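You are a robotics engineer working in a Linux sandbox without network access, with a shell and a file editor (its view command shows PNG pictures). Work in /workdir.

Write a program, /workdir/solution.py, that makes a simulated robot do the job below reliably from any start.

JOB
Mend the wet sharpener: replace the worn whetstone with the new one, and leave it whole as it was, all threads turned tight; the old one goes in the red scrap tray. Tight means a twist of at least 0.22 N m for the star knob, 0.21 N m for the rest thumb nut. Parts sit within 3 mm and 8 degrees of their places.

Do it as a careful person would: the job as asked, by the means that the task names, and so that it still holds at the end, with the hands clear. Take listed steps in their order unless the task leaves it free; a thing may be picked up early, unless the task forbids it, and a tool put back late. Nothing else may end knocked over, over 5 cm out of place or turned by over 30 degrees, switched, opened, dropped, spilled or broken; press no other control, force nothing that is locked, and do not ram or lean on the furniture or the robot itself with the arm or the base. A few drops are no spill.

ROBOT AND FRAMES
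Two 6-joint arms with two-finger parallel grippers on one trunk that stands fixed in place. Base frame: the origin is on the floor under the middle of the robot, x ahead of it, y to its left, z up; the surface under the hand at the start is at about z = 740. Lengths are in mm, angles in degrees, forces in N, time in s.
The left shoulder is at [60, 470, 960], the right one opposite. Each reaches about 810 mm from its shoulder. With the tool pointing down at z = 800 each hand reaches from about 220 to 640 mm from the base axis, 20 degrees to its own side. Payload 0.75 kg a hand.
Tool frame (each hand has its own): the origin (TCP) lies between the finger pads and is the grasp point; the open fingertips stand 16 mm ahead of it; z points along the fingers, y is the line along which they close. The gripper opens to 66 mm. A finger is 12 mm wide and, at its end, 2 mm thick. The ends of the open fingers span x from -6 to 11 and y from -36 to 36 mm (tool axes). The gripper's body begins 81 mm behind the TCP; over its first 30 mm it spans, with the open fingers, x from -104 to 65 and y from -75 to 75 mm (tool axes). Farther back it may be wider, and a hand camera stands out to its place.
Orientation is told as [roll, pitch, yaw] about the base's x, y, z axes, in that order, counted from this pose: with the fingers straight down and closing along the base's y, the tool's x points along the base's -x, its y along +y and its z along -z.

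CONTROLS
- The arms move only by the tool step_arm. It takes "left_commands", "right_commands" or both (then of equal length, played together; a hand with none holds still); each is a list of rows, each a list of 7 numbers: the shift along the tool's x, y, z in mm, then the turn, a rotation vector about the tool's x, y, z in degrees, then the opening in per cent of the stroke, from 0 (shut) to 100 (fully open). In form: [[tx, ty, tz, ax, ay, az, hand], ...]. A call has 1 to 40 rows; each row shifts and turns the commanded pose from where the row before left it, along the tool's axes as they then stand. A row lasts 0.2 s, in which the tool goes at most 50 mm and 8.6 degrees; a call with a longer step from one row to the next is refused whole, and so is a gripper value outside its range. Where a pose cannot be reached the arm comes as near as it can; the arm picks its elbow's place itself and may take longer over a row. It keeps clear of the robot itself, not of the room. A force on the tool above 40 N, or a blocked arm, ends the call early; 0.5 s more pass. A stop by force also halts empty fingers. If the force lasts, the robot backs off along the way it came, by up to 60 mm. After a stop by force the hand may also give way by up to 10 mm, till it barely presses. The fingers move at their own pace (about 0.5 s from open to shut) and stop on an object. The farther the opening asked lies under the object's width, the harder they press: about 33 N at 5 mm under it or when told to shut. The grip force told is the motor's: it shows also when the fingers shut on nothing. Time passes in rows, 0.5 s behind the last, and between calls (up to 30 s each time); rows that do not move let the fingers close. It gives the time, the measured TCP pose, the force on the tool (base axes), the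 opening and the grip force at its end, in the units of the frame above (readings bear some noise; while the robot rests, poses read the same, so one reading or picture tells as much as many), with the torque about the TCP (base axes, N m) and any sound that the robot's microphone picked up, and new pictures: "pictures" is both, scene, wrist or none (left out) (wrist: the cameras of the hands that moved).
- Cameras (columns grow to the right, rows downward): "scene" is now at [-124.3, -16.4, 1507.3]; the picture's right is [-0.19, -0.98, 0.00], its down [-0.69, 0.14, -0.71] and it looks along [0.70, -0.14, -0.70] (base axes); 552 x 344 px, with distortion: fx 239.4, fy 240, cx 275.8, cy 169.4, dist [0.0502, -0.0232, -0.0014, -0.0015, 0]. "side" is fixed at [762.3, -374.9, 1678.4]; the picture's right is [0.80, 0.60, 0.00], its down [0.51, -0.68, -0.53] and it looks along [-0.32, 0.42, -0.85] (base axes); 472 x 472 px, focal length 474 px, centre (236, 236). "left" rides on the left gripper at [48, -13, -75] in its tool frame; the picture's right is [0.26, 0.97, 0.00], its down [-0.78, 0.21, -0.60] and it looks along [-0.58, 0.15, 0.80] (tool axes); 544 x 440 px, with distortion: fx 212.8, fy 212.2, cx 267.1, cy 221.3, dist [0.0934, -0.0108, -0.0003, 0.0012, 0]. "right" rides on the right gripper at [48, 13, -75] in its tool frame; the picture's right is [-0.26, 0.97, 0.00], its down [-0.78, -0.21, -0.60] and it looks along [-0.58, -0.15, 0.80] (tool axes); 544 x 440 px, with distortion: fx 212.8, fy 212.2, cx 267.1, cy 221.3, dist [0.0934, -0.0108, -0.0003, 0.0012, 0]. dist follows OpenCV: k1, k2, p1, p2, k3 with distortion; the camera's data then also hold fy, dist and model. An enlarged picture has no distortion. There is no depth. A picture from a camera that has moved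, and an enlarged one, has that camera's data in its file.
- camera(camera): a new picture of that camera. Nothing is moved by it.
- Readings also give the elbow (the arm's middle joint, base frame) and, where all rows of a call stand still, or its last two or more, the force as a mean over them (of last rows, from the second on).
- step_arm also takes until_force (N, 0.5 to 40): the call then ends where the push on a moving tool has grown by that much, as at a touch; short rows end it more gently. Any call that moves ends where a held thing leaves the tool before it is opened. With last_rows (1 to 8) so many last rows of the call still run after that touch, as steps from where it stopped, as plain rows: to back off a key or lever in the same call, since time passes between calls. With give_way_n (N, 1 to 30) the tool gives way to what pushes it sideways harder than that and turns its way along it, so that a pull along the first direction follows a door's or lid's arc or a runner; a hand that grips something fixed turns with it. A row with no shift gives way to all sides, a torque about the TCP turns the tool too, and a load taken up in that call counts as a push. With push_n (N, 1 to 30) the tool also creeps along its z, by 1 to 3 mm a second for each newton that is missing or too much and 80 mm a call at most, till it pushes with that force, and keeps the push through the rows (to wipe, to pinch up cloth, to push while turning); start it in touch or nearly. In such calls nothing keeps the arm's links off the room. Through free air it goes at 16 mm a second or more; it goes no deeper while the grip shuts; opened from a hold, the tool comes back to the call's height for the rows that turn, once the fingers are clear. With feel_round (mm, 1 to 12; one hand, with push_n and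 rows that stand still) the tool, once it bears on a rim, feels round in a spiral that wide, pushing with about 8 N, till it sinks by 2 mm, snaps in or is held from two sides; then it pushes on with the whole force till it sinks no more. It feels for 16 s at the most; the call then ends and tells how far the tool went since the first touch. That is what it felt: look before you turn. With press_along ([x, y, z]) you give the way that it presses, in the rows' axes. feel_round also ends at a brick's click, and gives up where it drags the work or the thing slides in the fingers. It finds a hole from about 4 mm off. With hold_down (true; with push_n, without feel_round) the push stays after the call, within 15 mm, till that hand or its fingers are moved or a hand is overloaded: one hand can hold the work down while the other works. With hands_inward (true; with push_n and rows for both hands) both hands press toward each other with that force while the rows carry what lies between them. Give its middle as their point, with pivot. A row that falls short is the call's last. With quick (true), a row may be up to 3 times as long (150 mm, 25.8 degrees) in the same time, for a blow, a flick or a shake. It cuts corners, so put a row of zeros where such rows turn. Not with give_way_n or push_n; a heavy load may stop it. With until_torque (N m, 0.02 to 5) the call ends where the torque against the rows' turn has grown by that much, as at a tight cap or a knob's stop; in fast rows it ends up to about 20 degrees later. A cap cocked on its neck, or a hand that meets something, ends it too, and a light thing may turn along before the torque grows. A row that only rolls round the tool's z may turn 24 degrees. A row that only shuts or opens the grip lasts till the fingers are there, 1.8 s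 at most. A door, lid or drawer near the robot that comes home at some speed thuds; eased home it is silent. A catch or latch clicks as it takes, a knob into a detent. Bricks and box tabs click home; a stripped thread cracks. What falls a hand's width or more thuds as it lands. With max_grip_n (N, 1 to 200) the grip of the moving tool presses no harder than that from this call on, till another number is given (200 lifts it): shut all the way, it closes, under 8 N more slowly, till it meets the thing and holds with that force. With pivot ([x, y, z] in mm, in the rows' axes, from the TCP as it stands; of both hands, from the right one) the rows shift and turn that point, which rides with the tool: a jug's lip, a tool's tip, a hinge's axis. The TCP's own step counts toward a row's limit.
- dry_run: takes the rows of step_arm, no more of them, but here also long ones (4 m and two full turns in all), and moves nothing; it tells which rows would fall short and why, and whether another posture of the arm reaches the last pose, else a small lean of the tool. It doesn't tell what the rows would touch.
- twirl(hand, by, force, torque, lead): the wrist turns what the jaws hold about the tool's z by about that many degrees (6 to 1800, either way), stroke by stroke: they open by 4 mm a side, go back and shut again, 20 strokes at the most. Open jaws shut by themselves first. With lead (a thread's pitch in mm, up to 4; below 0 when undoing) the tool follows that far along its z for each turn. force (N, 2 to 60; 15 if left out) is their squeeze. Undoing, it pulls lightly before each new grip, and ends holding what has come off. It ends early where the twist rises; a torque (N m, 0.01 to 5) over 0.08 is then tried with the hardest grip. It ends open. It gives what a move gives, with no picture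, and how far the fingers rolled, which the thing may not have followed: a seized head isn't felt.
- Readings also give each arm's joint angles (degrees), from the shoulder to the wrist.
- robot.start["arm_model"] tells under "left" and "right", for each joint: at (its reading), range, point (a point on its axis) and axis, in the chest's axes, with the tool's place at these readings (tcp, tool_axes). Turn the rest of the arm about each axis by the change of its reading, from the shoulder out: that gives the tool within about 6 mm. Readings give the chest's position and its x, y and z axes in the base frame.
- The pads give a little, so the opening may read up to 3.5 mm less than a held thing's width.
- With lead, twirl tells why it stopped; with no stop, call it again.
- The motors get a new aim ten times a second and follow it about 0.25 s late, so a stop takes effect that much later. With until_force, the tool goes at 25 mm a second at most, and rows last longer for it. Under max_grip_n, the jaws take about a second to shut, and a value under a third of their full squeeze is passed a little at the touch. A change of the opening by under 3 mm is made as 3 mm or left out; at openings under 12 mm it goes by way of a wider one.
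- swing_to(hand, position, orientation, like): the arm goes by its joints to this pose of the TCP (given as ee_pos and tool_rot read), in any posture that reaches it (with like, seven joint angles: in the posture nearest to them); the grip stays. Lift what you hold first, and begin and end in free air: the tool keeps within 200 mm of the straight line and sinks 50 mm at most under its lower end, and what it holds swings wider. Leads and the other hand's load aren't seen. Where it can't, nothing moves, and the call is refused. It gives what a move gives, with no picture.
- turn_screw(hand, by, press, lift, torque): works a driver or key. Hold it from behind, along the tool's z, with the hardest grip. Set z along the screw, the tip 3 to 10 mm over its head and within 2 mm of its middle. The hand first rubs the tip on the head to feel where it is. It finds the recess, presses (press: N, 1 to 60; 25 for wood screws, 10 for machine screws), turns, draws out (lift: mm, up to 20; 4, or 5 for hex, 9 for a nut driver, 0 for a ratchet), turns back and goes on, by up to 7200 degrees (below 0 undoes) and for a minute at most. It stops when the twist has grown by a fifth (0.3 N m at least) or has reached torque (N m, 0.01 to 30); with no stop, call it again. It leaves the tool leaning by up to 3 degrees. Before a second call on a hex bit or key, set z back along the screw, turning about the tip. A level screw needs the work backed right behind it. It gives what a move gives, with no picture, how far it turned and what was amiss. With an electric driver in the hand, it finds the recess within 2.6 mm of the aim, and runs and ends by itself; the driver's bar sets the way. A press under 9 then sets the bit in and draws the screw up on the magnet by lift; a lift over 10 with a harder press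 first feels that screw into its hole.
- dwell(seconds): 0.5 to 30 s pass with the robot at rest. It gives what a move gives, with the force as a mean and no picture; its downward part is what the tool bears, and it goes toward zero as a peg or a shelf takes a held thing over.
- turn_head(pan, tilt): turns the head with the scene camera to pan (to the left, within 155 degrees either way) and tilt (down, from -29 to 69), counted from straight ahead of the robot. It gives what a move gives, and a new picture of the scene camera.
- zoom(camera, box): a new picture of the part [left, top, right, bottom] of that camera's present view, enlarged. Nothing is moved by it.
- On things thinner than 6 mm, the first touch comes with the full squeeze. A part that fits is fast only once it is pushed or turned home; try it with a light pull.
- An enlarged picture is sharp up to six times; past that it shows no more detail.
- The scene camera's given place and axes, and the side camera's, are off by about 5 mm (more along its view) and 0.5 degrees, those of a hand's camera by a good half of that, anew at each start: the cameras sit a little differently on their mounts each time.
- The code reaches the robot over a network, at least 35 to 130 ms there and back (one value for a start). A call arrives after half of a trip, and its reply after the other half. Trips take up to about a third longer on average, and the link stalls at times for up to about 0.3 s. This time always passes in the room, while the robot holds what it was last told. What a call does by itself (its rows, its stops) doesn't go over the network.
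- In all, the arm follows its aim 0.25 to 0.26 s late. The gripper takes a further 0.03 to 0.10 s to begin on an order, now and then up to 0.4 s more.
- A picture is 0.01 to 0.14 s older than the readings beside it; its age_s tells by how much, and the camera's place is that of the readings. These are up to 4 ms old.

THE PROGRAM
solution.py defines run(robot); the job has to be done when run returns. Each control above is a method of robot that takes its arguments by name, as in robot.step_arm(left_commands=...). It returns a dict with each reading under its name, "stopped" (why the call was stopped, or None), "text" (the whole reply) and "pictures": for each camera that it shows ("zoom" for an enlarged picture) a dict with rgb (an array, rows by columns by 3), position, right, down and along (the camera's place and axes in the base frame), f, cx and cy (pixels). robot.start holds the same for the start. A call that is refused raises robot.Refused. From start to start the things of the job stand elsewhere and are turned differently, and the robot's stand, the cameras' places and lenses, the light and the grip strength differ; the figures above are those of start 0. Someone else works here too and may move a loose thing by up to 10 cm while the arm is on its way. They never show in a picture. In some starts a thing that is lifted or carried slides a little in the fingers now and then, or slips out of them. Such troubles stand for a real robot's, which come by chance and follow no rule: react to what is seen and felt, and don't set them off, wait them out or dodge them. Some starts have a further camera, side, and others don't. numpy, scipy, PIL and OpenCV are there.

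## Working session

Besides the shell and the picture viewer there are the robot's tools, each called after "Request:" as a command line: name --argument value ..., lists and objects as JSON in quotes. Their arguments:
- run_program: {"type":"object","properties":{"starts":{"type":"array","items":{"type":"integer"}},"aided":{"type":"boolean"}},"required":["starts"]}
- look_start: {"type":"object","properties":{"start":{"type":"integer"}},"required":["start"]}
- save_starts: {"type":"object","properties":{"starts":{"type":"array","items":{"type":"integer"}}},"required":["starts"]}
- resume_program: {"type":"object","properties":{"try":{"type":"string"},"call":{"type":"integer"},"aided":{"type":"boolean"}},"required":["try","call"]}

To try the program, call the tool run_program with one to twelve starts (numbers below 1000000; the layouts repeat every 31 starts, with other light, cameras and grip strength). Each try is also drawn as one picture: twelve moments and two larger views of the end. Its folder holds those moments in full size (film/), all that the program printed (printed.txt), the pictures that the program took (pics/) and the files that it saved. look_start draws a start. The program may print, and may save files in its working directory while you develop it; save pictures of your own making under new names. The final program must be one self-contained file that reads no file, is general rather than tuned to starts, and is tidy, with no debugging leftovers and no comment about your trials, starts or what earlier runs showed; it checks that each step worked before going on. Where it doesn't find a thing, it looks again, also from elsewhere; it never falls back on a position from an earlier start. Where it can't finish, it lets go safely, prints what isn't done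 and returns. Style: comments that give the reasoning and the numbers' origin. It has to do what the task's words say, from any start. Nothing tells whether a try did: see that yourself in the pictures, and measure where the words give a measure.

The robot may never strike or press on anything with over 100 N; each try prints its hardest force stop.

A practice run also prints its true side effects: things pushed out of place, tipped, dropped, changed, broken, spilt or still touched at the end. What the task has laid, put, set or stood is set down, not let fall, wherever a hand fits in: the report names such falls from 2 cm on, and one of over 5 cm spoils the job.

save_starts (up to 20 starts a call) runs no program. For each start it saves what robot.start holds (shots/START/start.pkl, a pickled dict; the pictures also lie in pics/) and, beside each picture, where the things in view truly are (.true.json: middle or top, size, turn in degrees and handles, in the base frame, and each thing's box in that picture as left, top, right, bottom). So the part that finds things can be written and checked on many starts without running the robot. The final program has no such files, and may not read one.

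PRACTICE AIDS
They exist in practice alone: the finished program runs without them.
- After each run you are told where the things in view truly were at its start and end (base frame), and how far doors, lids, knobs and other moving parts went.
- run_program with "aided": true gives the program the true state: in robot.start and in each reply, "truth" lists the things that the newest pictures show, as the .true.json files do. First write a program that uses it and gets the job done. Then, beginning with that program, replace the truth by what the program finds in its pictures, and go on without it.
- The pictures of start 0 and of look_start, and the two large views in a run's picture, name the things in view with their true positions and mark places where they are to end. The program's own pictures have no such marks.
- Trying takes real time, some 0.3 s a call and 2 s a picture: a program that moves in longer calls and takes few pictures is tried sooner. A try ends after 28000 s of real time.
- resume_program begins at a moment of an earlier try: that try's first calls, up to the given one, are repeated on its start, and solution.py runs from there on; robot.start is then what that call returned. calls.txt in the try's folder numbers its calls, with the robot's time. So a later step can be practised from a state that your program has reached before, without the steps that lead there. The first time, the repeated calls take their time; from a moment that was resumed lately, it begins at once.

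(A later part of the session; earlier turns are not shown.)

```bash
cd /workdir; cat > summ.py <<'E'
import json,glob,pickle,sys
for s in range(40):
    T={}
    for f in glob.glob(f'shots/{s}/pics/*.true.json'):
        for t in json.load(open(f))['things']:
            if 'centre' in t: T[(t['name'],tuple(t['centre']))]=t
    d=pickle.load(open(f'shots/{s}/start.pkl','rb'))
    print(s, list(d['pictures']), d['left_ee_pos'],d['right_ee_pos'],d['head pan, tilt'], d['chest position'])
    for k in sorted(T):
        t=T[k]
        if s<4 or t['name'] in('wet sharpener','new whetstone','red scrap tray','drip feeder','star knob'):
            print('    ',t['name'],t['centre'],t['size'],t['yaw'],t['foot_top_z'])
E
python3 summ.py | head -250
```

```text
0 ['scene', 'right', 'left', 'side'] [316.2, 159.5, 1091.5] [281.0, -65.9, 1041.6] [-11.2, 44.5] [0.1, -0.1, 960.1]
     drip feeder [507.0, 50.0, 891.0] [50.0, 94.0, 73.0] -90.0 [855.0, 928.0]
     new whetstone [500.0, 325.0, 774.0] [130.0, 130.0, 20.0] -90.0 [764.0, 784.0]
     red scrap tray [485.0, -225.0, 763.0] [185.0, 185.0, 22.0] -90.0 [752.0, 774.0]
     rest thumb nut [368.0, -45.0, 881.0] [29.0, 29.0, 16.0] -90.0 [873.0, 889.0]
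     rest thumb nut [368.0, 145.0, 881.0] [29.0, 29.0, 16.0] -90.0 [873.0, 889.0]
     sharpener board [445.0, 50.0, 752.0] [780.0, 300.0, 24.0] -90.0 [740.0, 764.0]
     star knob [415.0, 50.0, 881.0] [35.0, 33.0, 21.0] -90.0 [871.0, 892.0]
     stone flange [415.0, 50.0, 864.0] [58.0, 57.0, 14.0] -90.0 [857.0, 871.0]
     tool rest [368.0, 50.0, 874.0] [220.0, 26.0, 19.0] -90.0 [865.0, 884.0]
     wet sharpener [440.0, 50.0, 820.0] [240.0, 250.0, 137.0] -90.0 [752.0, 889.0]
     worn whetstone [415.0, 50.0, 847.0] [130.0, 130.0, 20.0] -90.0 [837.0, 857.0]
1 ['scene', 'right', 'left', 'side'] [287.7, 31.8, 1068.5] [354.0, -273.0, 1074.7] [3.1, 57.2] [-0.1, 0.0, 960.0]
     drip feeder [557.0, -100.0, 891.0] [50.0, 94.0, 73.0] -90.0 [855.0, 928.0]
     new whetstone [550.0, 175.0, 774.0] [130.0, 130.0, 20.0] -90.0 [764.0, 784.0]
     red scrap tray [535.0, -375.0, 763.0] [185.0, 185.0, 22.0] -90.0 [752.0, 774.0]
     rest thumb nut [418.0, -195.0, 881.0] [29.0, 29.0, 16.0] -90.0 [873.0, 889.0]
     rest thumb nut [418.0, -5.0, 881.0] [29.0, 29.0, 16.0] -90.0 [873.0, 889.0]
     sharpener board [495.0, -100.0, 752.0] [780.0, 300.0, 24.0] -90.0 [740.0, 764.0]
     star knob [465.0, -100.0, 881.0] [35.0, 33.0, 21.0] -90.0 [871.0, 892.0]
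     stone flange [465.0, -100.0, 864.0] [58.0, 57.0, 14.0] -90.0 [857.0, 871.0]
     tool rest [418.0, -100.0, 874.0] [220.0, 26.0, 19.0] -90.0 [865.0, 884.0]
     wet sharpener [490.0, -100.0, 820.0] [240.0, 250.0, 137.0] -90.0 [752.0, 889.0]
     worn whetstone [465.0, -100.0, 847.0] [130.0, 130.0, 20.0] -90.0 [837.0, 857.0]
2 ['scene', 'right', 'left', 'side'] [273.3, 94.2, 1083.6] [329.4, -126.6, 1041.7] [-1.8, 37.9] [0.1, -0.1, 960.1]
     drip feeder [507.0, 0.0, 891.0] [50.0, 94.0, 73.0] -90.0 [855.0, 928.0]
     new whetstone [500.0, 275.0, 774.0] [130.0, 130.0, 20.0] -90.0 [764.0, 784.0]
     red scrap tray [485.0, -275.0, 763.0] [185.0, 185.0, 22.0] -90.0 [752.0, 774.0]
     rest thumb nut [368.0, -95.0, 881.0] [29.0, 29.0, 16.0] -90.0 [873.0, 889.0]
     rest thumb nut [368.0, 95.0, 881.0] [29.0, 29.0, 16.0] -90.0 [873.0, 889.0]
     sharpener board [445.0, 0.0, 752.0] [780.0, 300.0, 24.0] -90.0 [740.0, 764.0]
     star knob [415.0, 0.0, 881.0] [35.0, 33.0, 21.0] -90.0 [871.0, 892.0]
     stone flange [415.0, 0.0, 864.0] [58.0, 57.0, 14.0] -90.0 [857.0, 871.0]
     tool rest [368.0, 0.0, 874.0] [220.0, 26.0, 19.0] -90.0 [865.0, 884.0]
     wet sharpener [440.0, 0.0, 820.0] [240.0, 250.0, 137.0] -90.0 [752.0, 889.0]
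     worn whetstone [415.0, 0.0, 847.0] [130.0, 130.0, 20.0] -90.0 [837.0, 857.0]
3 ['scene', 'right', 'left', 'side'] [304.7, 181.2, 1081.9] [284.8, -41.4, 1041.4] [-3.0, 37.0] [-0.1, 0.2, 960.0]
     drip feeder [507.0, 100.0, 891.0] [50.0, 94.0, 73.0] -90.0 [855.0, 928.0]
     new whetstone [500.0, 375.0, 774.0] [130.0, 130.0, 20.0] -90.0 [764.0, 784.0]
     red scrap tray [485.0, -175.0, 763.0] [185.0, 185.0, 22.0] -90.0 [752.0, 774.0]
     rest thumb nut [368.0, 5.0, 881.0] [29.0, 29.0, 16.0] -90.0 [873.0, 889.0]
     rest thumb nut [368.0, 195.0, 881.0] [29.0, 29.0, 16.0] -90.0 [873.0, 889.0]
     sharpener board [445.0, 100.0, 752.0] [780.0, 300.0, 24.0] -90.0 [740.0, 764.0]
     star knob [415.0, 100.0, 881.0] [35.0, 33.0, 21.0] -90.0 [871.0, 892.0]
     stone flange [415.0, 100.0, 864.0] [58.0, 57.0, 14.0] -90.0 [857.0, 871.0]
     tool rest [368.0, 100.0, 874.0] [220.0, 26.0, 19.0] -90.0 [865.0, 884.0]
     wet sharpener [440.0, 100.0, 820.0] [240.0, 250.0, 137.0] -90.0 [752.0, 889.0]
     worn whetstone [415.0, 100.0, 847.0] [130.0, 130.0, 20.0] -90.0 [837.0, 857.0]
4 ['scene', 'right', 'left', 'side'] [395.3, 469.0, 1090.3] [312.8, -348.5, 1095.7] [-21.1, 43.8] [-0.1, -0.0, 960.0]
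     drip feeder [507.0, -150.0, 891.0] [50.0, 94.0, 73.0] -90.0 [855.0, 928.0]
     new whetstone [500.0, 125.0, 774.0] [130.0, 130.0, 20.0] -90.0 [764.0, 784.0]
     red scrap tray [485.0, -425.0, 763.0] [185.0, 185.0, 22.0] -90.0 [752.0, 774.0]
     star knob [415.0, -150.0, 881.0] [35.0, 33.0, 21.0] -90.0 [871.0, 892.0]
     wet sharpener [440.0, -150.0, 820.0] [240.0, 250.0, 137.0] -90.0 [752.0, 889.0]
5 ['scene', 'right', 'left', 'side'] [288.2, 23.3, 1040.9] [314.1, -277.6, 1142.1] [-3.7, 47.1] [0.0, 0.1, 959.9]
     drip feeder [557.0, -150.0, 891.0] [50.0, 94.0, 73.0] -90.0 [855.0, 928.0]
     new whetstone [550.0, 125.0, 774.0] [130.0, 130.0, 20.0] -90.0 [764.0, 784.0]
     star knob [465.0, -150.0, 881.0] [35.0, 33.0, 21.0] -90.0 [871.0, 892.0]
     wet sharpener [490.0, -150.0, 820.0] [240.0, 250.0, 137.0] -90.0 [752.0, 889.0]
6 ['scene', 'right', 'left', 'side'] [282.8, 60.0, 1041.2] [377.0, -322.7, 1043.5] [-8.4, 45.4] [-0.0, 0.1, 960.0]
     drip feeder [557.0, -100.0, 891.0] [50.0, 94.0, 73.0] -90.0 [855.0, 928.0]
     new whetstone [550.0, 175.0, 774.0] [130.0, 130.0, 20.0] -90.0 [764.0, 784.0]
     red scrap tray [535.0, -375.0, 763.0] [185.0, 185.0, 22.0] -90.0 [752.0, 774.0]
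     star knob [465.0, -100.0, 881.0] [35.0, 33.0, 21.0] -90.0 [871.0, 892.0]
     wet sharpener [490.0, -100.0, 820.0] [240.0, 250.0, 137.0] -90.0 [752.0, 889.0]
7 ['scene', 'right', 'left', 'side'] [320.2, 151.9, 1042.6] [332.7, -117.9, 1041.8] [-3.1, 47.5] [0.1, -0.1, 959.9]
     drip feeder [457.0, 50.0, 891.0] [50.0, 94.0, 73.0] -90.0 [855.0, 928.0]
     new whetstone [450.0, 325.0, 774.0] [130.0, 130.0, 20.0] -90.0 [764.0, 784.0]
     red scrap tray [435.0, -225.0, 763.0] [185.0, 185.0, 22.0] -90.0 [752.0, 774.0]
     star knob [365.0, 50.0, 881.0] [35.0, 33.0, 21.0] -90.0 [871.0, 892.0]
     wet sharpener [390.0, 50.0, 820.0] [240.0, 250.0, 137.0] -90.0 [752.0, 889.0]
8 ['scene', 'right', 'left', 'side'] [283.9, 55.7, 1083.4] [413.5, -306.0, 1068.0] [6.1, 54.2] [0.0, 0.0, 960.0]
     drip feeder [557.0, -50.0, 891.0] [50.0, 94.0, 73.0] -90.0 [855.0, 928.0]
     new whetstone [550.0, 225.0, 774.0] [130.0, 130.0, 20.0] -90.0 [764.0, 784.0]
     red scrap tray [535.0, -325.0, 763.0] [185.0, 185.0, 22.0] -90.0 [752.0, 774.0]
     star knob [465.0, -50.0, 881.0] [35.0, 33.0, 21.0] -90.0 [871.0, 892.0]
     wet sharpener [490.0, -50.0, 820.0] [240.0, 250.0, 137.0] -90.0 [752.0, 889.0]
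9 ['scene', 'right', 'left', 'side'] [284.0, 54.9, 1041.3] [290.1, -203.6, 1136.0] [-8.3, 47.0] [0.1, 0.0, 960.1]
     drip feeder [457.0, -100.0, 891.0] [50.0, 94.0, 73.0] -90.0 [855.0, 928.0]
     new whetstone [450.0, 175.0, 774.0] [130.0, 130.0, 20.0] -90.0 [764.0, 784.0]
     red scrap tray [435.0, -375.0, 763.0] [185.0, 185.0, 22.0] -90.0 [752.0, 774.0]
     star knob [365.0, -100.0, 881.0] [35.0, 33.0, 21.0] -90.0 [871.0, 892.0]
     wet sharpener [390.0, -100.0, 820.0] [240.0, 250.0, 137.0] -90.0 [752.0, 889.0]
10 ['scene', 'right', 'left', 'side'] [288.7, -7.6, 1039.9] [325.2, -263.9, 1116.7] [3.5, 53.3] [0.1, -0.1, 960.0]
     drip feeder [507.0, -150.0, 891.0] [50.0, 94.0, 73.0] -90.0 [855.0, 928.0]
     new whetstone [500.0, 125.0, 774.0] [130.0, 130.0, 20.0] -90.0 [764.0, 784.0]
     red scrap tray [485.0, -425.0, 763.0] [185.0, 185.0, 22.0] -90.0 [752.0, 774.0]
     star knob [415.0, -150.0, 881.0] [35.0, 33.0, 21.0] -90.0 [871.0, 892.0]
     wet sharpener [440.0, -150.0, 820.0] [240.0, 250.0, 137.0] -90.0 [752.0, 889.0]
11 ['scene', 'right', 'left', 'side'] [295.3, 195.7, 1101.5] [338.9, -96.3, 1041.3] [1.8, 44.5] [0.1, 0.0, 960.0]
     drip feeder [457.0, 50.0, 891.0] [50.0, 94.0, 73.0] -90.0 [855.0, 928.0]
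     new whetstone [450.0, 325.0, 774.0] [130.0, 130.0, 20.0] -90.0 [764.0, 784.0]
     red scrap tray [435.0, -225.0, 763.0] [185.0, 185.0, 22.0] -90.0 [752.0, 774.0]
     star knob [365.0, 50.0, 881.0] [35.0, 33.0, 21.0] -90.0 [871.0, 892.0]
     wet sharpener [390.0, 50.0, 820.0] [240.0, 250.0, 137.0] -90.0 [752.0, 889.0]
12 ['scene', 'right', 'left', 'side'] [281.4, 68.4, 1097.8] [297.3, -192.0, 1114.5] [-15.0, 48.1] [0.0, 0.1, 960.1]
     drip feeder [457.0, -50.0, 891.0] [50.0, 94.0, 73.0] -90.0 [855.0, 928.0]
     new whetstone [450.0, 225.0, 774.0] [130.0, 130.0, 20.0] -90.0 [764.0, 784.0]
     red scrap tray [435.0, -325.0, 763.0] [185.0, 185.0, 22.0] -90.0 [752.0, 774.0]
     star knob [365.0, -50.0, 881.0] [35.0, 33.0, 21.0] -90.0 [871.0, 892.0]
     wet sharpener [390.0, -50.0, 820.0] [240.0, 250.0, 137.0] -90.0 [752.0, 889.0]
13 ['scene', 'right', 'left', 'side'] [339.7, 95.9, 1041.4] [315.5, -159.1, 1098.4] [-11.1, 47.6] [-0.1, -0.0, 960.0]
     drip feeder [507.0, 0.0, 891.0] [50.0, 94.0, 73.0] -90.0 [855.0, 928.0]
     new whetstone [500.0, 275.0, 774.0] [130.0, 130.0, 20.0] -90.0 [764.0, 784.0]
     red scrap tray [485.0, -275.0, 763.0] [185.0, 185.0, 22.0] -90.0 [752.0, 774.0]
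     star knob [415.0, 0.0, 881.0] [35.0, 33.0, 21.0] -90.0 [871.0, 892.0]
     wet sharpener [440.0, 0.0, 820.0] [240.0, 250.0, 137.0] -90.0 [752.0, 889.0]
14 ['scene', 'right', 'left', 'side'] [284.7, 49.3, 1040.9] [310.0, -169.9, 1082.5] [-15.7, 56.0] [0.1, 0.2, 960.1]
     drip feeder [557.0, -50.0, 891.0] [50.0, 94.0, 73.0] -90.0 [855.0, 928.0]
     new whetstone [550.0, 225.0, 774.0] [130.0, 130.0, 20.0] -90.0 [764.0, 784.0]
     red scrap tray [535.0, -325.0, 763.0] [185.0, 185.0, 22.0] -90.0 [752.0, 774.0]
     star knob [465.0, -50.0, 881.0] [35.0, 33.0, 21.0] -90.0 [871.0, 892.0]
     wet sharpener [490.0, -50.0, 820.0] [240.0, 250.0, 137.0] -90.0 [752.0, 889.0]
15 ['scene', 'right', 'left', 'side'] [330.1, 126.7, 1041.7] [399.6, -249.2, 1042.2] [-15.7, 52.3] [-0.0, -0.2, 960.2]
     drip feeder [557.0, -50.0, 891.0] [50.0, 94.0, 73.0] -90.0 [855.0, 928.0]
     new whetstone [550.0, 225.0, 774.0] [130.0, 130.0, 20.0] -90.0 [764.0, 784.0]
     red scrap tray [535.0, -325.0, 763.0] [185.0, 185.0, 22.0] -90.0 [752.0, 774.0]
     star knob [465.0, -50.0, 881.0] [35.0, 33.0, 21.0] -90.0 [871.0, 892.0]
     wet sharpener [490.0, -50.0, 820.0] [240.0, 250.0, 137.0] -90.0 [752.0, 889.0]
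16 ['scene', 'right', 'left', 'side'] [320.2, 151.0, 1042.3] [326.5, -133.8, 1042.4] [0.7, 59.1] [-0.0, -0.2, 960.0]
     drip feeder [457.0, 50.0, 891.0] [50.0, 94.0, 73.0] -90.0 [855.0, 928.0]
     new whetstone [450.0, 325.0, 774.0] [130.0, 130.0, 20.0] -90.0 [764.0, 784.0]
     red scrap tray [435.0, -225.0, 763.0] [185.0, 185.0, 22.0] -90.0 [752.0, 774.0]
     star knob [365.0, 50.0, 881.0] [35.0, 33.0, 21.0] -90.0 [871.0, 892.0]
     wet sharpener [390.0, 50.0, 820.0] [240.0, 250.0, 137.0] -90.0 [752.0, 889.0]
17 ['scene', 'right', 'left', 'side'] [310.3, 171.0, 1096.2] [327.2, -132.8, 1042.2] [17.5, 54.5] [-0.1, 0.1, 960.1]
     drip feeder [457.0, 50.0, 891.0] [50.0, 94.0, 73.0] -90.0 [855.0, 928.0]
     new whetstone [450.0, 325.0, 774.0] [130.0, 130.0, 20.0] -90.0 [764.0, 784.0]
     red scrap tray [435.0, -225.0, 763.0] [185.0, 185.0, 22.0] -90.0 [752.0, 774.0]
     star knob [365.0, 50.0, 881.0] [35.0, 33.0, 21.0] -90.0 [871.0, 892.0]
     wet sharpener [390.0, 50.0, 820.0] [240.0, 250.0, 137.0] -90.0 [752.0, 889.0]
18 ['scene', 'right', 'left', 'side'] [300.8, 187.3, 1081.8] [285.9, -31.5, 1040.9] [-0.6, 50.9] [-0.1, -0.1, 960.0]
     drip feeder [507.0, 100.0, 891.0] [50.0, 94.0, 73.0] -90.0 [855.0, 928.0]
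     new whetstone [500.0, 375.0, 774.0] [130.0, 130.0, 20.0] -90.0 [764.0, 784.0]
     red scrap tray [485.0, -175.0, 763.0] [185.0, 185.0, 22.0] -90.0 [752.0, 774.0]
     star knob [415.0, 100.0, 881.0] [35.0, 33.0, 21.0] -90.0 [871.0, 892.0]
     wet sharpener [440.0, 100.0, 820.0] [240.0, 250.0, 137.0] -90.0 [752.0, 889.0]
19 ['scene', 'right', 'left', 'side'] [286.8, 37.9, 1041.4] [312.4, -278.2, 1088.4] [0.8, 41.0] [-0.1, 0.1, 960.1]
     drip feeder [557.0, -150.0, 891.0] [50.0, 94.0, 73.0] -90.0 [855.0, 928.0]
     new whetstone [550.0, 125.0, 774.0] [130.0, 130.0, 20.0] -90.0 [764.0, 784.0]
     red scrap tray [535.0, -425.0, 763.0] [185.0, 185.0, 22.0] -90.0 [752.0, 774.0]
     star knob [465.0, -150.0, 881.0] [35.0, 33.0, 21.0] -90.0 [871.0, 892.0]
     wet sharpener [490.0, -150.0, 820.0] [240.0, 250.0, 137.0] -90.0 [752.0, 889.0]
20 ['scene', 'right', 'left', 'side'] [355.5, 220.4, 1042.6] [285.6, -37.9, 1040.9] [10.9, 51.5] [-0.0, -0.0, 959.9]
     drip feeder [507.0, 100.0, 891.0] [50.0, 94.0, 73.0] -90.0 [855.0, 928.0]
     new whetstone [500.0, 375.0, 774.0] [130.0, 130.0, 20.0] -90.0 [764.0, 784.0]
     red scrap tray [485.0, -175.0, 763.0] [185.0, 185.0, 22.0] -90.0 [752.0, 774.0]
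     star knob [415.0, 100.0, 881.0] [35.0, 33.0, 21.0] -90.0 [871.0, 892.0]
     wet sharpener [440.0, 100.0, 820.0] [240.0, 250.0, 137.0] -90.0 [752.0, 889.0]
21 ['scene', 'right', 'left', 'side'] [285.9, 41.2, 1040.9] [298.6, -191.3, 1131.3] [3.7, 47.8] [-0.1, 0.0, 960.0]
     drip feeder [507.0, -100.0, 891.0] [50.0, 94.0, 73.0] -90.0 [855.0, 928.0]
     new whetstone [500.0, 175.0, 774.0] [130.0, 130.0, 20.0] -90.0 [764.0, 784.0]
     star knob [415.0, -100.0, 881.0] [35.0, 33.0, 21.0] -90.0 [871.0, 892.0]
     wet sharpener [440.0, -100.0, 820.0] [240.0, 250.0, 137.0] -90.0 [752.0, 889.0]
22 ['scene', 'right', 'left', 'side'] [322.9, 145.2, 1042.5] [341.0, -88.0, 1041.5] [2.5, 49.8] [0.1, -0.0, 960.0]
     drip feeder [507.0, 50.0, 891.0] [50.0, 94.0, 73.0] -90.0 [855.0, 928.0]
     new whetstone [500.0, 325.0, 774.0] [130.0, 130.0, 20.0] -90.0 [764.0, 784.0]
     red scrap tray [485.0, -225.0, 763.0] [185.0, 185.0, 22.0] -90.0 [752.0, 774.0]
     star knob [415.0, 50.0, 881.0] [35.0, 33.0, 21.0] -90.0 [871.0, 892.0]
     wet sharpener [440.0, 50.0, 820.0] [240.0, 250.0, 137.0] -90.0 [752.0, 889.0]
23 ['scene', 'right', 'left', 'side'] [284.8, 51.7, 1070.5] [336.2, -248.9, 1043.8] [-15.4, 36.8] [0.2, -0.1, 960.1]
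     drip feeder [557.0, -100.0, 891.0] [50.0, 94.0, 73.0] -90.0 [855.0, 928.0]
     new whetstone [550.0, 175.0, 774.0] [130.0, 130.0, 20.0] -90.0 [764.0, 784.0]
     red scrap tray [535.0, -375.0, 763.0] [185.0, 185.0, 22.0] -90.0 [752.0, 774.0]
     star knob [465.0, -100.0, 881.0] [35.0, 33.0, 21.0] -90.0 [871.0, 892.0]
     wet sharpener [490.0, -100.0, 820.0] [240.0, 250.0, 137.0] -90.0 [752.0, 889.0]
24 ['scene', 'right', 'left', 'side'] [277.2, 84.0, 1101.6] [336.3, -249.6, 1097.5] [0.6, 43.5] [-0.1, 0.2, 960.1]
     drip feeder [457.0, -50.0, 891.0] [50.0, 94.0, 73.0] -90.0 [855.0, 928.0]
     new whetstone [450.0, 225.0, 774.0] [130.0, 130.0, 20.0] -90.0 [764.0, 784.0]
     red scrap tray [435.0, -325.0, 763.0] [185.0, 185.0, 22.0] -90.0 [752.0, 774.0]
     star knob [365.0, -50.0, 881.0] [35.0, 33.0, 21.0] -90.0 [871.0, 892.0]
     wet sharpener [390.0, -50.0, 820.0] [240.0, 250.0, 137.0] -90.0 [752.0, 889.0]
25 ['scene', 'right', 'left', 'side'] [295.9, 194.8, 1109.5] [337.0, -102.8, 1041.1] [19.1, 56.4] [-0.1, -0.0, 960.0]
     drip feeder [507.0, 100.0, 891.0] [50.0, 94.0, 73.0] -90.0 [855.0, 928.0]
     new whetstone [500.0, 375.0, 774.0] [130.0, 130.0, 20.0] -90.0 [764.0, 784.0]
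     red scrap tray [485.0, -175.0, 763.0] [185.0, 185.0, 22.0] -90.0 [752.0, 774.0]
     star knob [415.0, 100.0, 881.0] [35.0, 33.0, 21.0] -90.0 [871.0, 892.0]
     wet sharpener [440.0, 100.0, 820.0] [240.0, 250.0, 137.0] -90.0 [752.0, 889.0]
26 ['scene', 'right', 'left', 'side'] [281.4, 67.9, 1062.0] [285.0, -210.4, 1151.3] [4.9, 54.1] [-0.1, 0.1, 960.1]
     drip feeder [557.0, -50.0, 891.0] [50.0, 94.0, 73.0] -90.0 [855.0, 928.0]
     new whetstone [550.0, 225.0, 774.0] [130.0, 130.0, 20.0] -90.0 [764.0, 784.0]
     star knob [465.0, -50.0, 881.0] [35.0, 33.0, 21.0] -90.0 [871.0, 892.0]
     wet sharpener [490.0, -50.0, 820.0] [240.0, 250.0, 137.0] -90.0 [752.0, 889.0]
27 ['scene', 'right', 'left', 'side'] [287.0, 32.9, 1040.7] [366.7, -324.7, 1118.6] [-12.4, 56.5] [-0.0, -0.1, 960.1]
     drip feeder [457.0, -100.0, 891.0] [50.0, 94.0, 73.0] -90.0 [855.0, 928.0]
     new whetstone [450.0, 175.0, 774.0] [130.0, 130.0, 20.0] -90.0 [764.0, 784.0]
     red scrap tray [435.0, -375.0, 763.0] [185.0, 185.0, 22.0] -90.0 [752.0, 774.0]
     star knob [365.0, -100.0, 881.0] [35.0, 33.0, 21.0] -90.0 [871.0, 892.0]
     wet sharpener [390.0, -100.0, 820.0] [240.0, 250.0, 137.0] -90.0 [752.0, 889.0]
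28 ['scene', 'right', 'left', 'side'] [280.9, 68.4, 1041.6] [295.3, -195.6, 1124.3] [-9.2, 52.6] [-0.0, -0.2, 959.9]
     drip feeder [557.0, -100.0, 891.0] [50.0, 94.0, 73.0] -90.0 [855.0, 928.0]
     new whetstone [550.0, 175.0, 774.0] [130.0, 130.0, 20.0] -90.0 [764.0, 784.0]
     star knob [465.0, -100.0, 881.0] [35.0, 33.0, 21.0] -90.0 [871.0, 892.0]
     wet sharpener [490.0, -100.0, 820.0] [240.0, 250.0, 137.0] -90.0 [752.0, 889.0]
29 ['scene', 'right', 'left', 'side'] [325.4, 139.4, 1042.6] [272.2, -96.2, 1104.4] [11.4, 43.4] [0.0, 0.0, 960.0]
     drip feeder [457.0, 50.0, 891.0] [50.0, 94.0, 73.0] -90.0 [855.0, 928.0]
     new whetstone [450.0, 325.0, 774.0] [130.0, 130.0, 20.0] -90.0 [764.0, 784.0]
     red scrap tray [435.0, -225.0, 763.0] [185.0, 185.0, 22.0] -90.0 [752.0, 774.0]
     star knob [365.0, 50.0, 881.0] [35.0, 33.0, 21.0] -90.0 [871.0, 892.0]
     wet sharpener [390.0, 50.0, 820.0] [240.0, 250.0, 137.0] -90.0 [752.0, 889.0]
30 ['scene', 'right', 'left', 'side'] [285.8, 42.6, 1041.3] [269.9, -230.0, 1143.0] [-4.4, 43.2] [0.0, 0.2, 960.2]
     drip feeder [557.0, -150.0, 891.0] [50.0, 94.0, 73.0] -90.0 [855.0, 928.0]
     new whetstone [550.0, 125.0, 774.0] [130.0, 130.0, 20.0] -90.0 [764.0, 784.0]
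     star knob [465.0, -150.0, 881.0] [35.0, 33.0, 21.0] -90.0 [871.0, 892.0]
     wet sharpener [490.0, -150.0, 820.0] [240.0, 250.0, 137.0] -90.0 [752.0, 889.0]
31 ['scene', 'right', 'left', 'side'] [313.3, 165.4, 1110.0] [279.4, -73.2, 1100.6] [17.0, 52.3] [0.0, -0.1, 960.0]
     drip feeder [507.0, 50.0, 891.0] [50.0, 94.0, 73.0] -90.0 [855.0, 928.0]
     new whetstone [500.0, 325.0, 774.0] [130.0, 130.0, 20.0] -90.0 [764.0, 784.0]
     red scrap tray [485.0, -225.0, 763.0] [185.0, 185.0, 22.0] -90.0 [752.0, 774.0]
     star knob [415.0, 50.0, 881.0] [35.0, 33.0, 21.0] -90.0 [871.0, 892.0]
     wet sharpener [440.0, 50.0, 820.0] [240.0, 250.0, 137.0] -90.0 [752.0, 889.0]
32 ['scene', 'right', 'left', 'side'] [281.3, 68.8, 1041.4] [341.1, -243.0, 1098.9] [-22.8, 37.1] [0.0, 0.0, 960.0]
     drip feeder [557.0, -100.0, 891.0] [50.0, 94.0, 73.0] -90.0 [855.0, 928.0]
     new whetstone [550.0, 175.0, 774.0] [130.0, 130.0, 20.0] -90.0 [764.0, 784.0]
     red scrap tray [535.0, -375.0, 763.0] [185.0, 185.0, 22.0] -90.0 [752.0, 774.0]
     star knob [465.0, -100.0, 881.0] [35.0, 33.0, 21.0] -90.0 [871.0, 892.0]
     wet sharpener [490.0, -100.0, 820.0] [240.0, 250.0, 137.0] -90.0 [752.0, 889.0]
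33 ['scene', 'right', 'left', 'side'] [278.8, 78.0, 1082.9] [261.0, -125.1, 1075.2] [9.9, 46.8] [0.1, 0.0, 959.9]
     drip feeder [507.0, 0.0, 891.0] [50.0, 94.0, 73.0] -90.0 [855.0, 928.0]
     new whetstone [500.0, 275.0, 774.0] [130.0, 130.0, 20.0] -90.0 [764.0, 784.0]
     red scrap tray [485.0, -275.0, 763.0] [185.0, 185.0, 22.0] -90.0 [752.0, 774.0]
     star knob [415.0, 0.0, 881.0] [35.0, 33.0, 21.0] -90.0 [871.0, 892.0]
     wet sharpener [440.0, 0.0, 820.0] [240.0, 250.0, 137.0] -90.0 [752.0, 889.0]
34 ['scene', 'right', 'left', 'side'] [355.9, 220.5, 1043.2] [283.1, -53.7, 1064.2] [16.9, 48.6] [-0.1, -0.1, 959.9]
     drip feeder [507.0, 100.0, 891.0] [50.0, 94.0, 73.0] -90.0 [855.0, 928.0]
     new whetstone [500.0, 375.0, 774.0] [130.0, 130.0, 20.0] -90.0 [764.0, 784.0]
     red scrap tray [485.0, -175.0, 763.0] [185.0, 185.0, 22.0] -90.0 [752.0, 774.0]
     star knob [415.0, 100.0, 881.0] [35.0, 33.0, 21.0] -90.0 [871.0, 892.0]
     wet sharpener [440.0, 100.0, 820.0] [240.0, 250.0, 137.0] -90.0 [752.0, 889.0]
35 ['scene', 'right', 'left', 'side'] [287.6, 24.3, 1040.5] [302.1, -290.0, 1158.6] [-18.5, 39.9] [0.2, -0.2, 960.1]
     drip feeder [507.0, -150.0, 891.0] [50.0, 94.0, 73.0] -90.0 [855.0, 928.0]
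     new whetstone [500.0, 125.0, 774.0] [130.0, 130.0, 20.0] -90.0 [764.0, 784.0]
     star knob [415.0, -150.0, 881.0] [35.0, 33.0, 21.0] -90.0 [871.0, 892.0]
     wet sharpener [440.0, -150.0, 820.0] [240.0, 250.0, 137.0] -90.0 [752.0, 889.0]
36 ['scene', 'right', 'left', 'side'] [285.9, 43.2, 1041.1] [306.4, -327.9, 1142.5] [-20.5, 56.2] [0.2, 0.1, 960.1]
     drip feeder [557.0, -150.0, 891.0] [50.0, 94.0, 73.0] -90.0 [855.0, 928.0]
     new whetstone [550.0, 125.0, 774.0] [130.0, 130.0, 20.0] -90.0 [764.0, 784.0]
     star knob [465.0, -150.0, 881.0] [35.0, 33.0, 21.0] -90.0 [871.0, 892.0]
     wet sharpener [490.0, -150.0, 820.0] [240.0, 250.0, 137.0] -90.0 [752.0, 889.0]
37 ['scene', 'right', 'left', 'side'] [285.0, 50.0, 1040.9] [335.8, -300.7, 1097.8] [-17.7, 39.6] [-0.1, -0.2, 959.9]
     drip feeder [557.0, -100.0, 891.0] [50.0, 94.0, 73.0] -90.0 [855.0, 928.0]
     new whetstone [550.0, 175.0, 774.0] [130.0, 130.0, 20.0] -90.0 [764.0, 784.0]
     red scrap tray [535.0, -375.0, 763.0] [185.0, 185.0, 22.0] -90.0 [752.0, 774.0]
     star knob [465.0, -100.0, 881.0] [35.0, 33.0, 21.0] -90.0 [871.0, 892.0]
     wet sharpener [490.0, -100.0, 820.0] [240.0, 250.0, 137.0] -90.0 [752.0, 889.0]
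38 ['scene', 'right', 'left', 'side'] [266.6, 115.3, 1084.1] [330.5, -123.8, 1042.0] [-4.3, 53.9] [0.2, -0.2, 960.1]
     drip feeder [457.0, 50.0, 891.0] [50.0, 94.0, 73.0] -90.0 [855.0, 928.0]
     new whetstone [450.0, 325.0, 774.0] [130.0, 130.0, 20.0] -90.0 [764.0, 784.0]
     red scrap tray [435.0, -225.0, 763.0] [185.0, 185.0, 22.0] -90.0 [752.0, 774.0]
     star knob [365.0, 50.0, 881.0] [35.0, 33.0, 21.0] -90.0 [871.0, 892.0]
```

```bash
cd /workdir; cat > mont.py <<'E'
import sys
from PIL import Image, ImageDraw
def mont(files,out,cols=3,scale=1.0):
    ims=[Image.open(f).convert('RGB') for f in files]
    w=max(i.width for i in ims);h=max(i.height for i in ims)
    w=int(w*scale);h=int(h*scale)
    rows=(len(ims)+cols-1)//cols
    M=Image.new('RGB',(w*cols,h*rows))
    for k,i in enumerate(ims):
        i=i.resize((int(i.width*scale),int(i.height*scale)),Image.LANCZOS)
        ImageDraw.Draw(i).text((3,3),files[k][-40:],fill=(255,255,0))
        M.paste(i,((k%cols)*w,(k//cols)*h))
    M.save(out)
if __name__=='__main__':
    mont(sys.argv[4:],sys.argv[1],int(sys.argv[2]),float(sys.argv[3]))
E
mkdir -p v; python3 mont.py v/a.png 3 1 $(for s in 0 1 2 3 4 5 6 7 8 9 10 11; do echo shots/$s/pics/000_scene.png; done)
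cat > solution.py <<'E'
import numpy as np
def run(robot):
    r=robot.zoom(camera='side',box=[140,130,360,350])
    r=robot.zoom(camera='side',box=[160,160,280,280])
    r=robot.zoom(camera='side',box=[220,190,320,290])
    r=robot.zoom(camera='side',box=[280,140,380,240])
    r=robot.zoom(camera='left',box=[80,220,300,400])
    print(r['text'])
    print({k:{a:(b if a!='rgb' else b.shape) for a,b in v.items()} for k,v in r['pictures'].items()})
    r=robot.step_arm(left_commands=[[10,20,-30,0,0,0,100]]*6,right_commands=[[10,-20,-30,0,0,0,100]]*6,pictures='both')
    print(r['text'])
    r=robot.zoom(camera='scene',box=[150,90,270,170])
    r=robot.zoom(camera='scene',box=[170,140,290,260])
    r=robot.zoom(camera='scene',box=[90,120,370,290])
E
```

```text
(no output)
```

View /workdir/v/a.png

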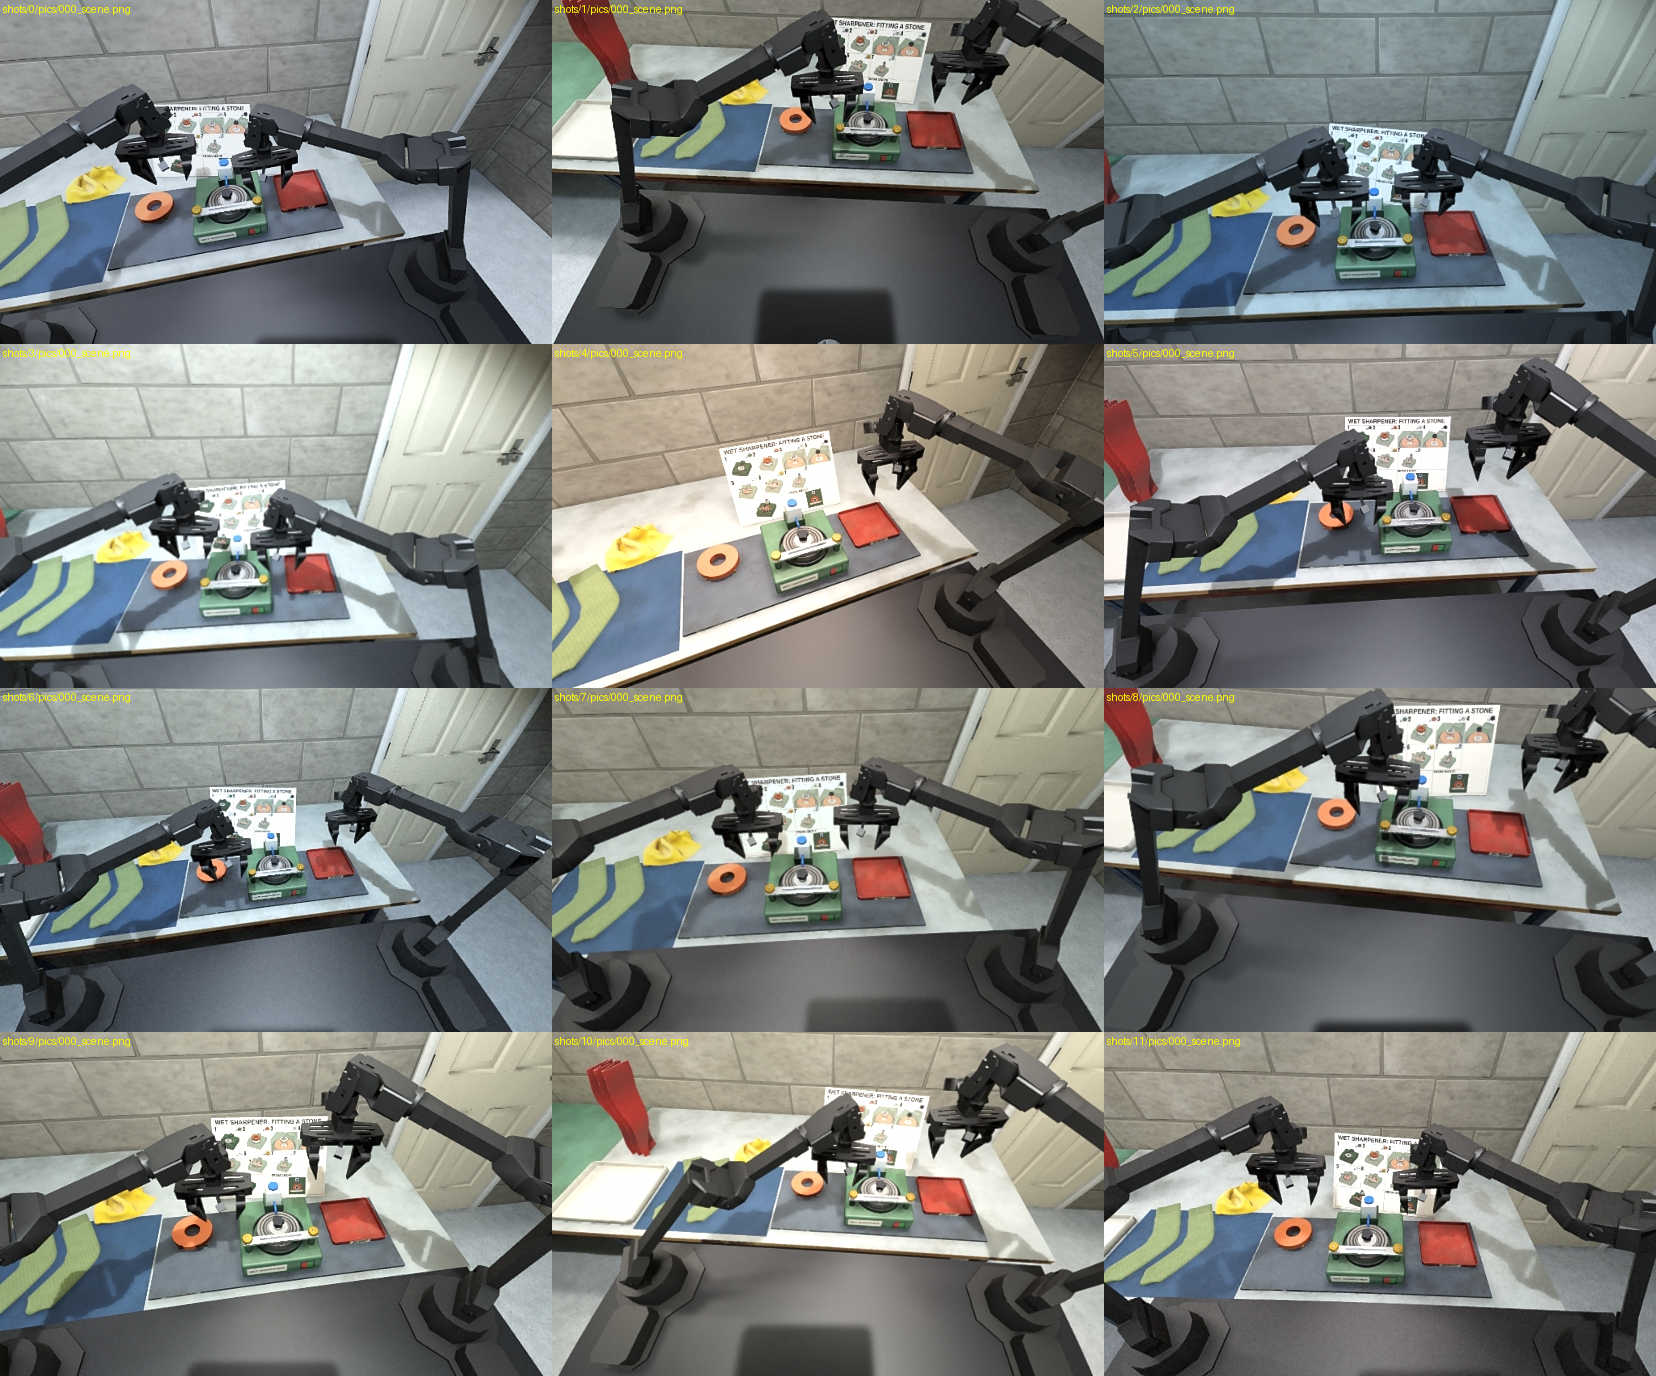

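Request:
run_program --starts '[0]' --aided true

```text
start 0: the program ran to its end; ended at 3 s after 9 calls; force stops 0; side effects: none; picture: runs/003_start0/film.png
truly, at the start (base frame, mm): new whetstone middle [500.0, 325.0, 774.0], turned -90.0 degrees; stone flange middle [415.0, 50.0, 864.0], turned -90.0 degrees; tool rest middle [368.0, 50.0, 874.0], turned -90.0 degrees; drip feeder middle [507.0, 50.0, 891.0], turned -90.0 degrees; star knob middle [415.0, 50.0, 881.0], turned -90.0 degrees; rest thumb nut middle [368.0, 145.0, 881.0], turned -90.0 degrees; rest thumb nut middle [368.0, -45.0, 881.0], turned -90.0 degrees; worn whetstone middle [415.0, 50.0, 847.0], turned -90.0 degrees; red scrap tray top [485.0, -225.0, 756.0], turned 90.0 degrees; wet sharpener middle [440.0, 50.0, 820.0], turned -90.0 degrees; sharpener board middle [445.0, 50.0, 752.0], turned -90.0 degrees; red scrap tray middle [485.0, -225.0, 763.0], turned -90.0 degrees
truly, at the end (base frame, mm): new whetstone middle [500.0, 325.0, 774.0], turned -90.0 degrees; stone flange middle [415.0, 50.0, 864.0], turned -90.0 degrees; tool rest middle [368.0, 50.0, 874.0], turned -90.0 degrees; drip feeder middle [507.0, 50.0, 891.0], turned -90.0 degrees; star knob middle [415.0, 50.0, 881.0], turned -90.0 degrees; rest thumb nut middle [368.0, 145.0, 881.0], turned -90.0 degrees; rest thumb nut middle [368.0, -45.0, 881.0], turned -90.0 degrees; worn whetstone middle [415.0, 50.0, 847.0], turned -90.0 degrees; red scrap tray top [485.0, -225.0, 756.0], turned 90.0 degrees
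2.58 times; it has an f, cx and cy of its own
{'zoom': {'position': array([ 268.6,  145.9, 1167.6]), 'right': array([-0.2528,  0.9673,  0.0166]), 'down': array([0.7836, 0.1946, 0.59  ]), 'along': array([ 0.5675,  0.1622, -0.8072]), 'f': 549.7, 'cx': 458.2, 'cy': 3.2, 'age_s': 0.027, 'rgb': (442, 544, 3)}}
time_s: 2.2
left_ee_pos: [269.9, 252.6, 1228.3]
left_tool_rot: [1.0, 1.2, -0.1]
left_wrist_force: [1.0, -0.2, -1.5]
left_ft_torque: [-0.02, -0.02, 0.03]
left_finger_gap: 65.9
left_grasp_force: 0.0
left_joint angles: [45.9, -0.1, 0.0, 56.1, 0.2, 125.6, 45.8]
left_elbow: [101.0, 427.9, 1259.8]
left hand out of reach, approached as far as the arm can: row 5 (row 5: joint 5 at its end (1 is at the shoulder); short by 10.0 mm and 0.0 degrees)
right_ee_pos: [230.0, -161.2, 1188.4]
right_tool_rot: [-1.4, 0.8, 0.5]
right_wrist_force: [0.3, -0.1, -1.5]
right_ft_torque: [0.06, -0.03, -0.07]
right_finger_gap: 65.9
right_grasp_force: 0.1
right_joint angles: [61.1, 6.1, 0.0, 56.9, 0.1, 118.7, 60.6]
right_elbow: [104.1, -390.3, 1252.1]
left joints allow a turn about the tool's z of: [220.0, -130.0]
right joints allow a turn about the tool's z of: [110.0, -230.0]
chest position: [0.1, -0.1, 960.1]
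chest axes: [[1.0, 0.0, 0.0], [0.0, 1.0, 0.0], [0.0, 0.0, 1.0]]
head pan, tilt: [-11.2, 44.5]
```

```bash
cd /workdir; ls -R runs/003_start0; cat runs/003_start0/calls.txt; python3 mont.py v/a.png 3 1 runs/003_start0/pics/*zoom*.png
```

```text
runs/003_start0:
calls.txt
film
film.png
pics
printed.txt
solution.py

runs/003_start0/film:
00_0s.png
01_0s.png
02_0s.png
03_2s.png
04_2s.png
05_2s.png
06_2s.png
07_2s.png
08_2s.png
09_3s.png
10_3s.png
11_3s.png

runs/003_start0/pics:
000_left.json
000_left.png
000_right.json
000_right.png
000_scene.json
000_scene.png
000_side.json
000_side.png
001_zoom.json
001_zoom.png
002_zoom.json
002_zoom.png
003_zoom.json
003_zoom.png
004_zoom.json
004_zoom.png
005_zoom.json
005_zoom.png
006_left.json
006_left.png
006_right.json
006_right.png
006_scene.json
006_scene.png
007_zoom.json
007_zoom.png
008_zoom.json
008_zoom.png
009_zoom.json
009_zoom.png
1 0.1 s zoom
2 0.2 s zoom
3 0.3 s zoom
4 0.4 s zoom
5 0.5 s zoom
6 2.2 s step_arm
7 2.3 s zoom
8 2.4 s zoom
9 2.5 s zoom
```

View /workdir/v/a.png

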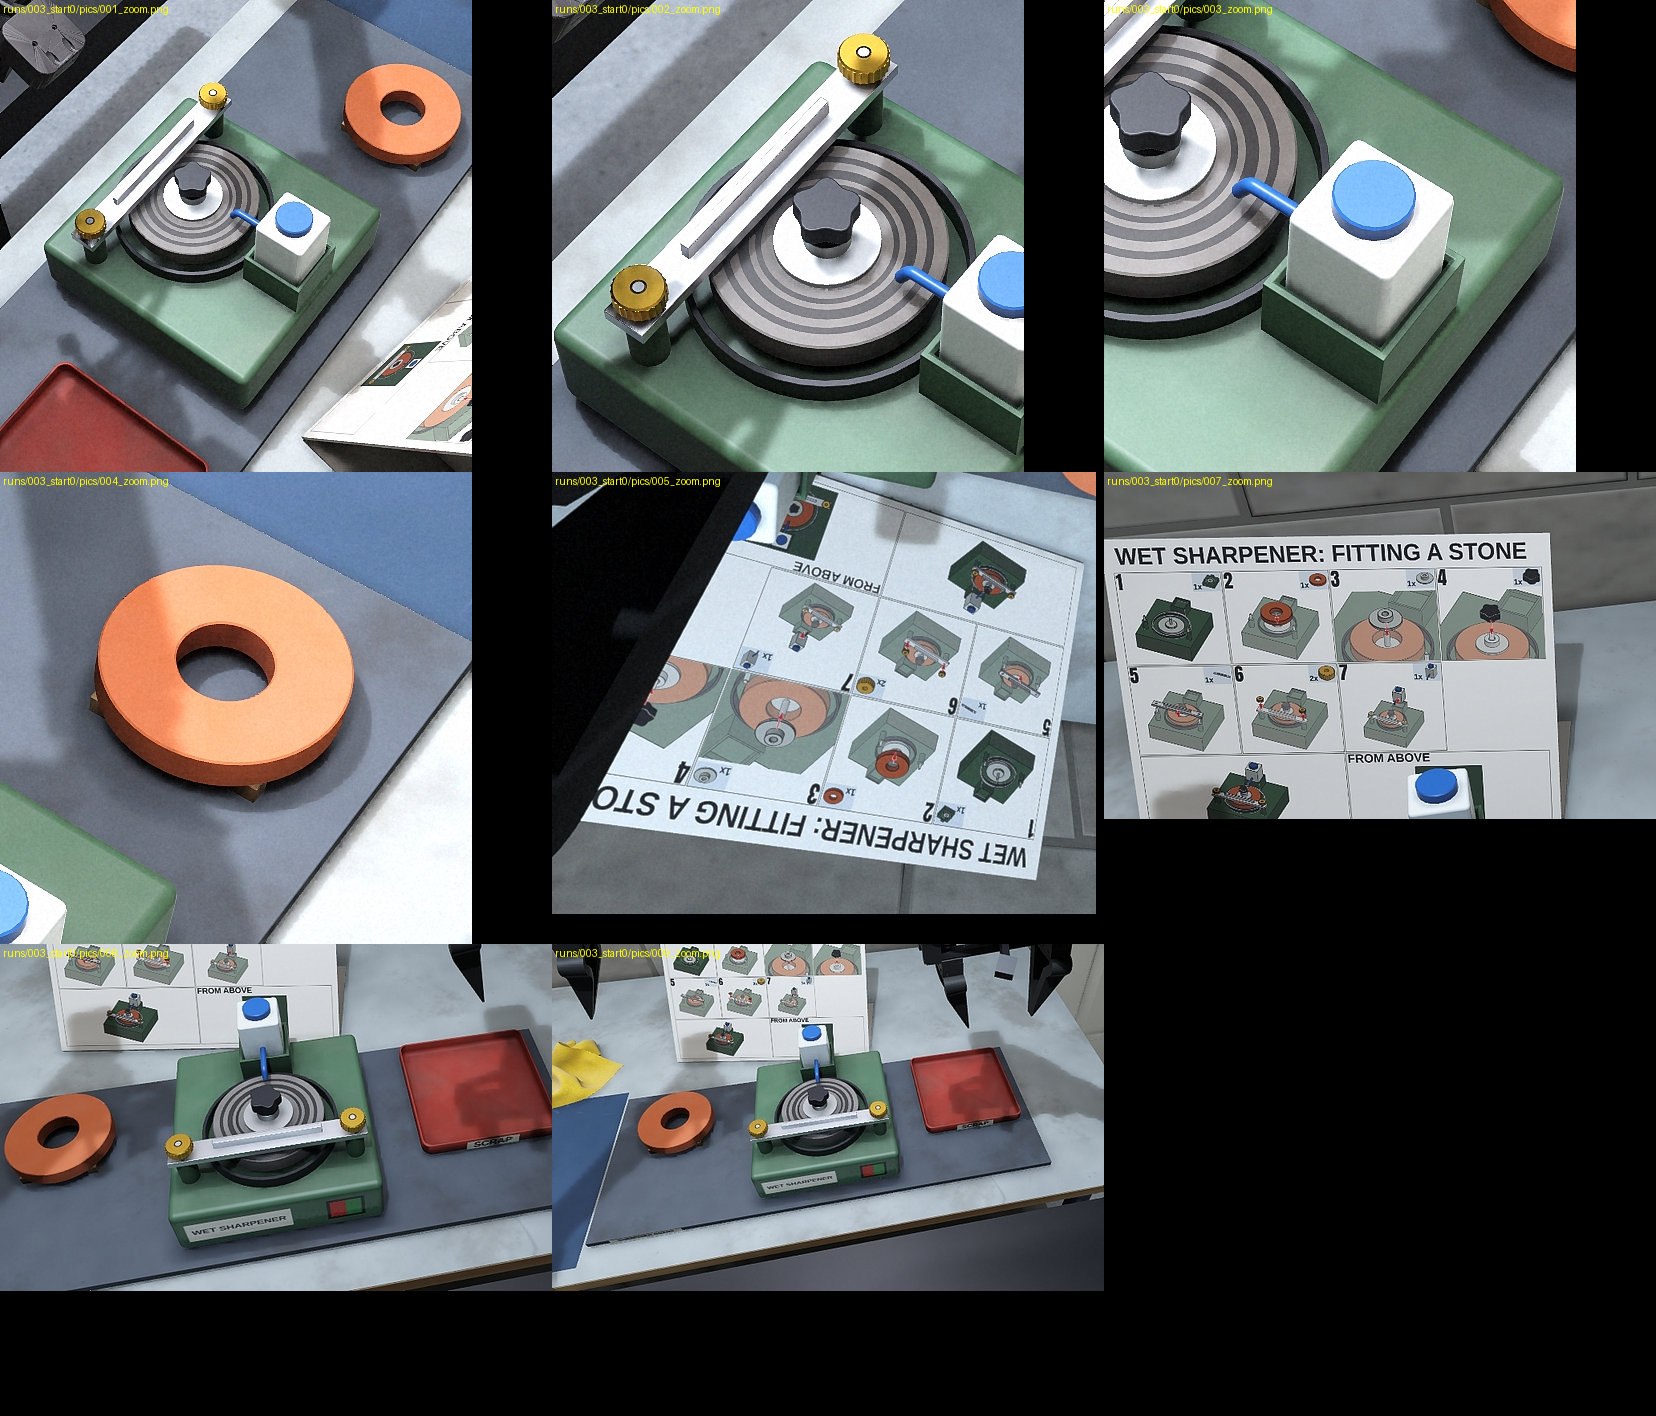

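```bash
cd /workdir; cat > solution.py <<'E'
import numpy as np
def run(robot):
    r=robot.step_arm(left_commands=[[10,20,-30,0,0,0,100]]*4,right_commands=[[10,-20,-30,0,0,0,100]]*4)
    for b in ([150,104,200,136],[195,104,250,138],[155,128,210,162],[190,128,245,162],[160,150,215,184],[205,150,260,184]):
        r=robot.zoom(camera='scene',box=b)
    r=robot.zoom(camera='scene',box=[185,185,235,225])
    r=robot.zoom(camera='scene',box=[205,170,255,215])
    r=robot.zoom(camera='scene',box=[125,185,185,230])
E
```

```text
(no output)
```

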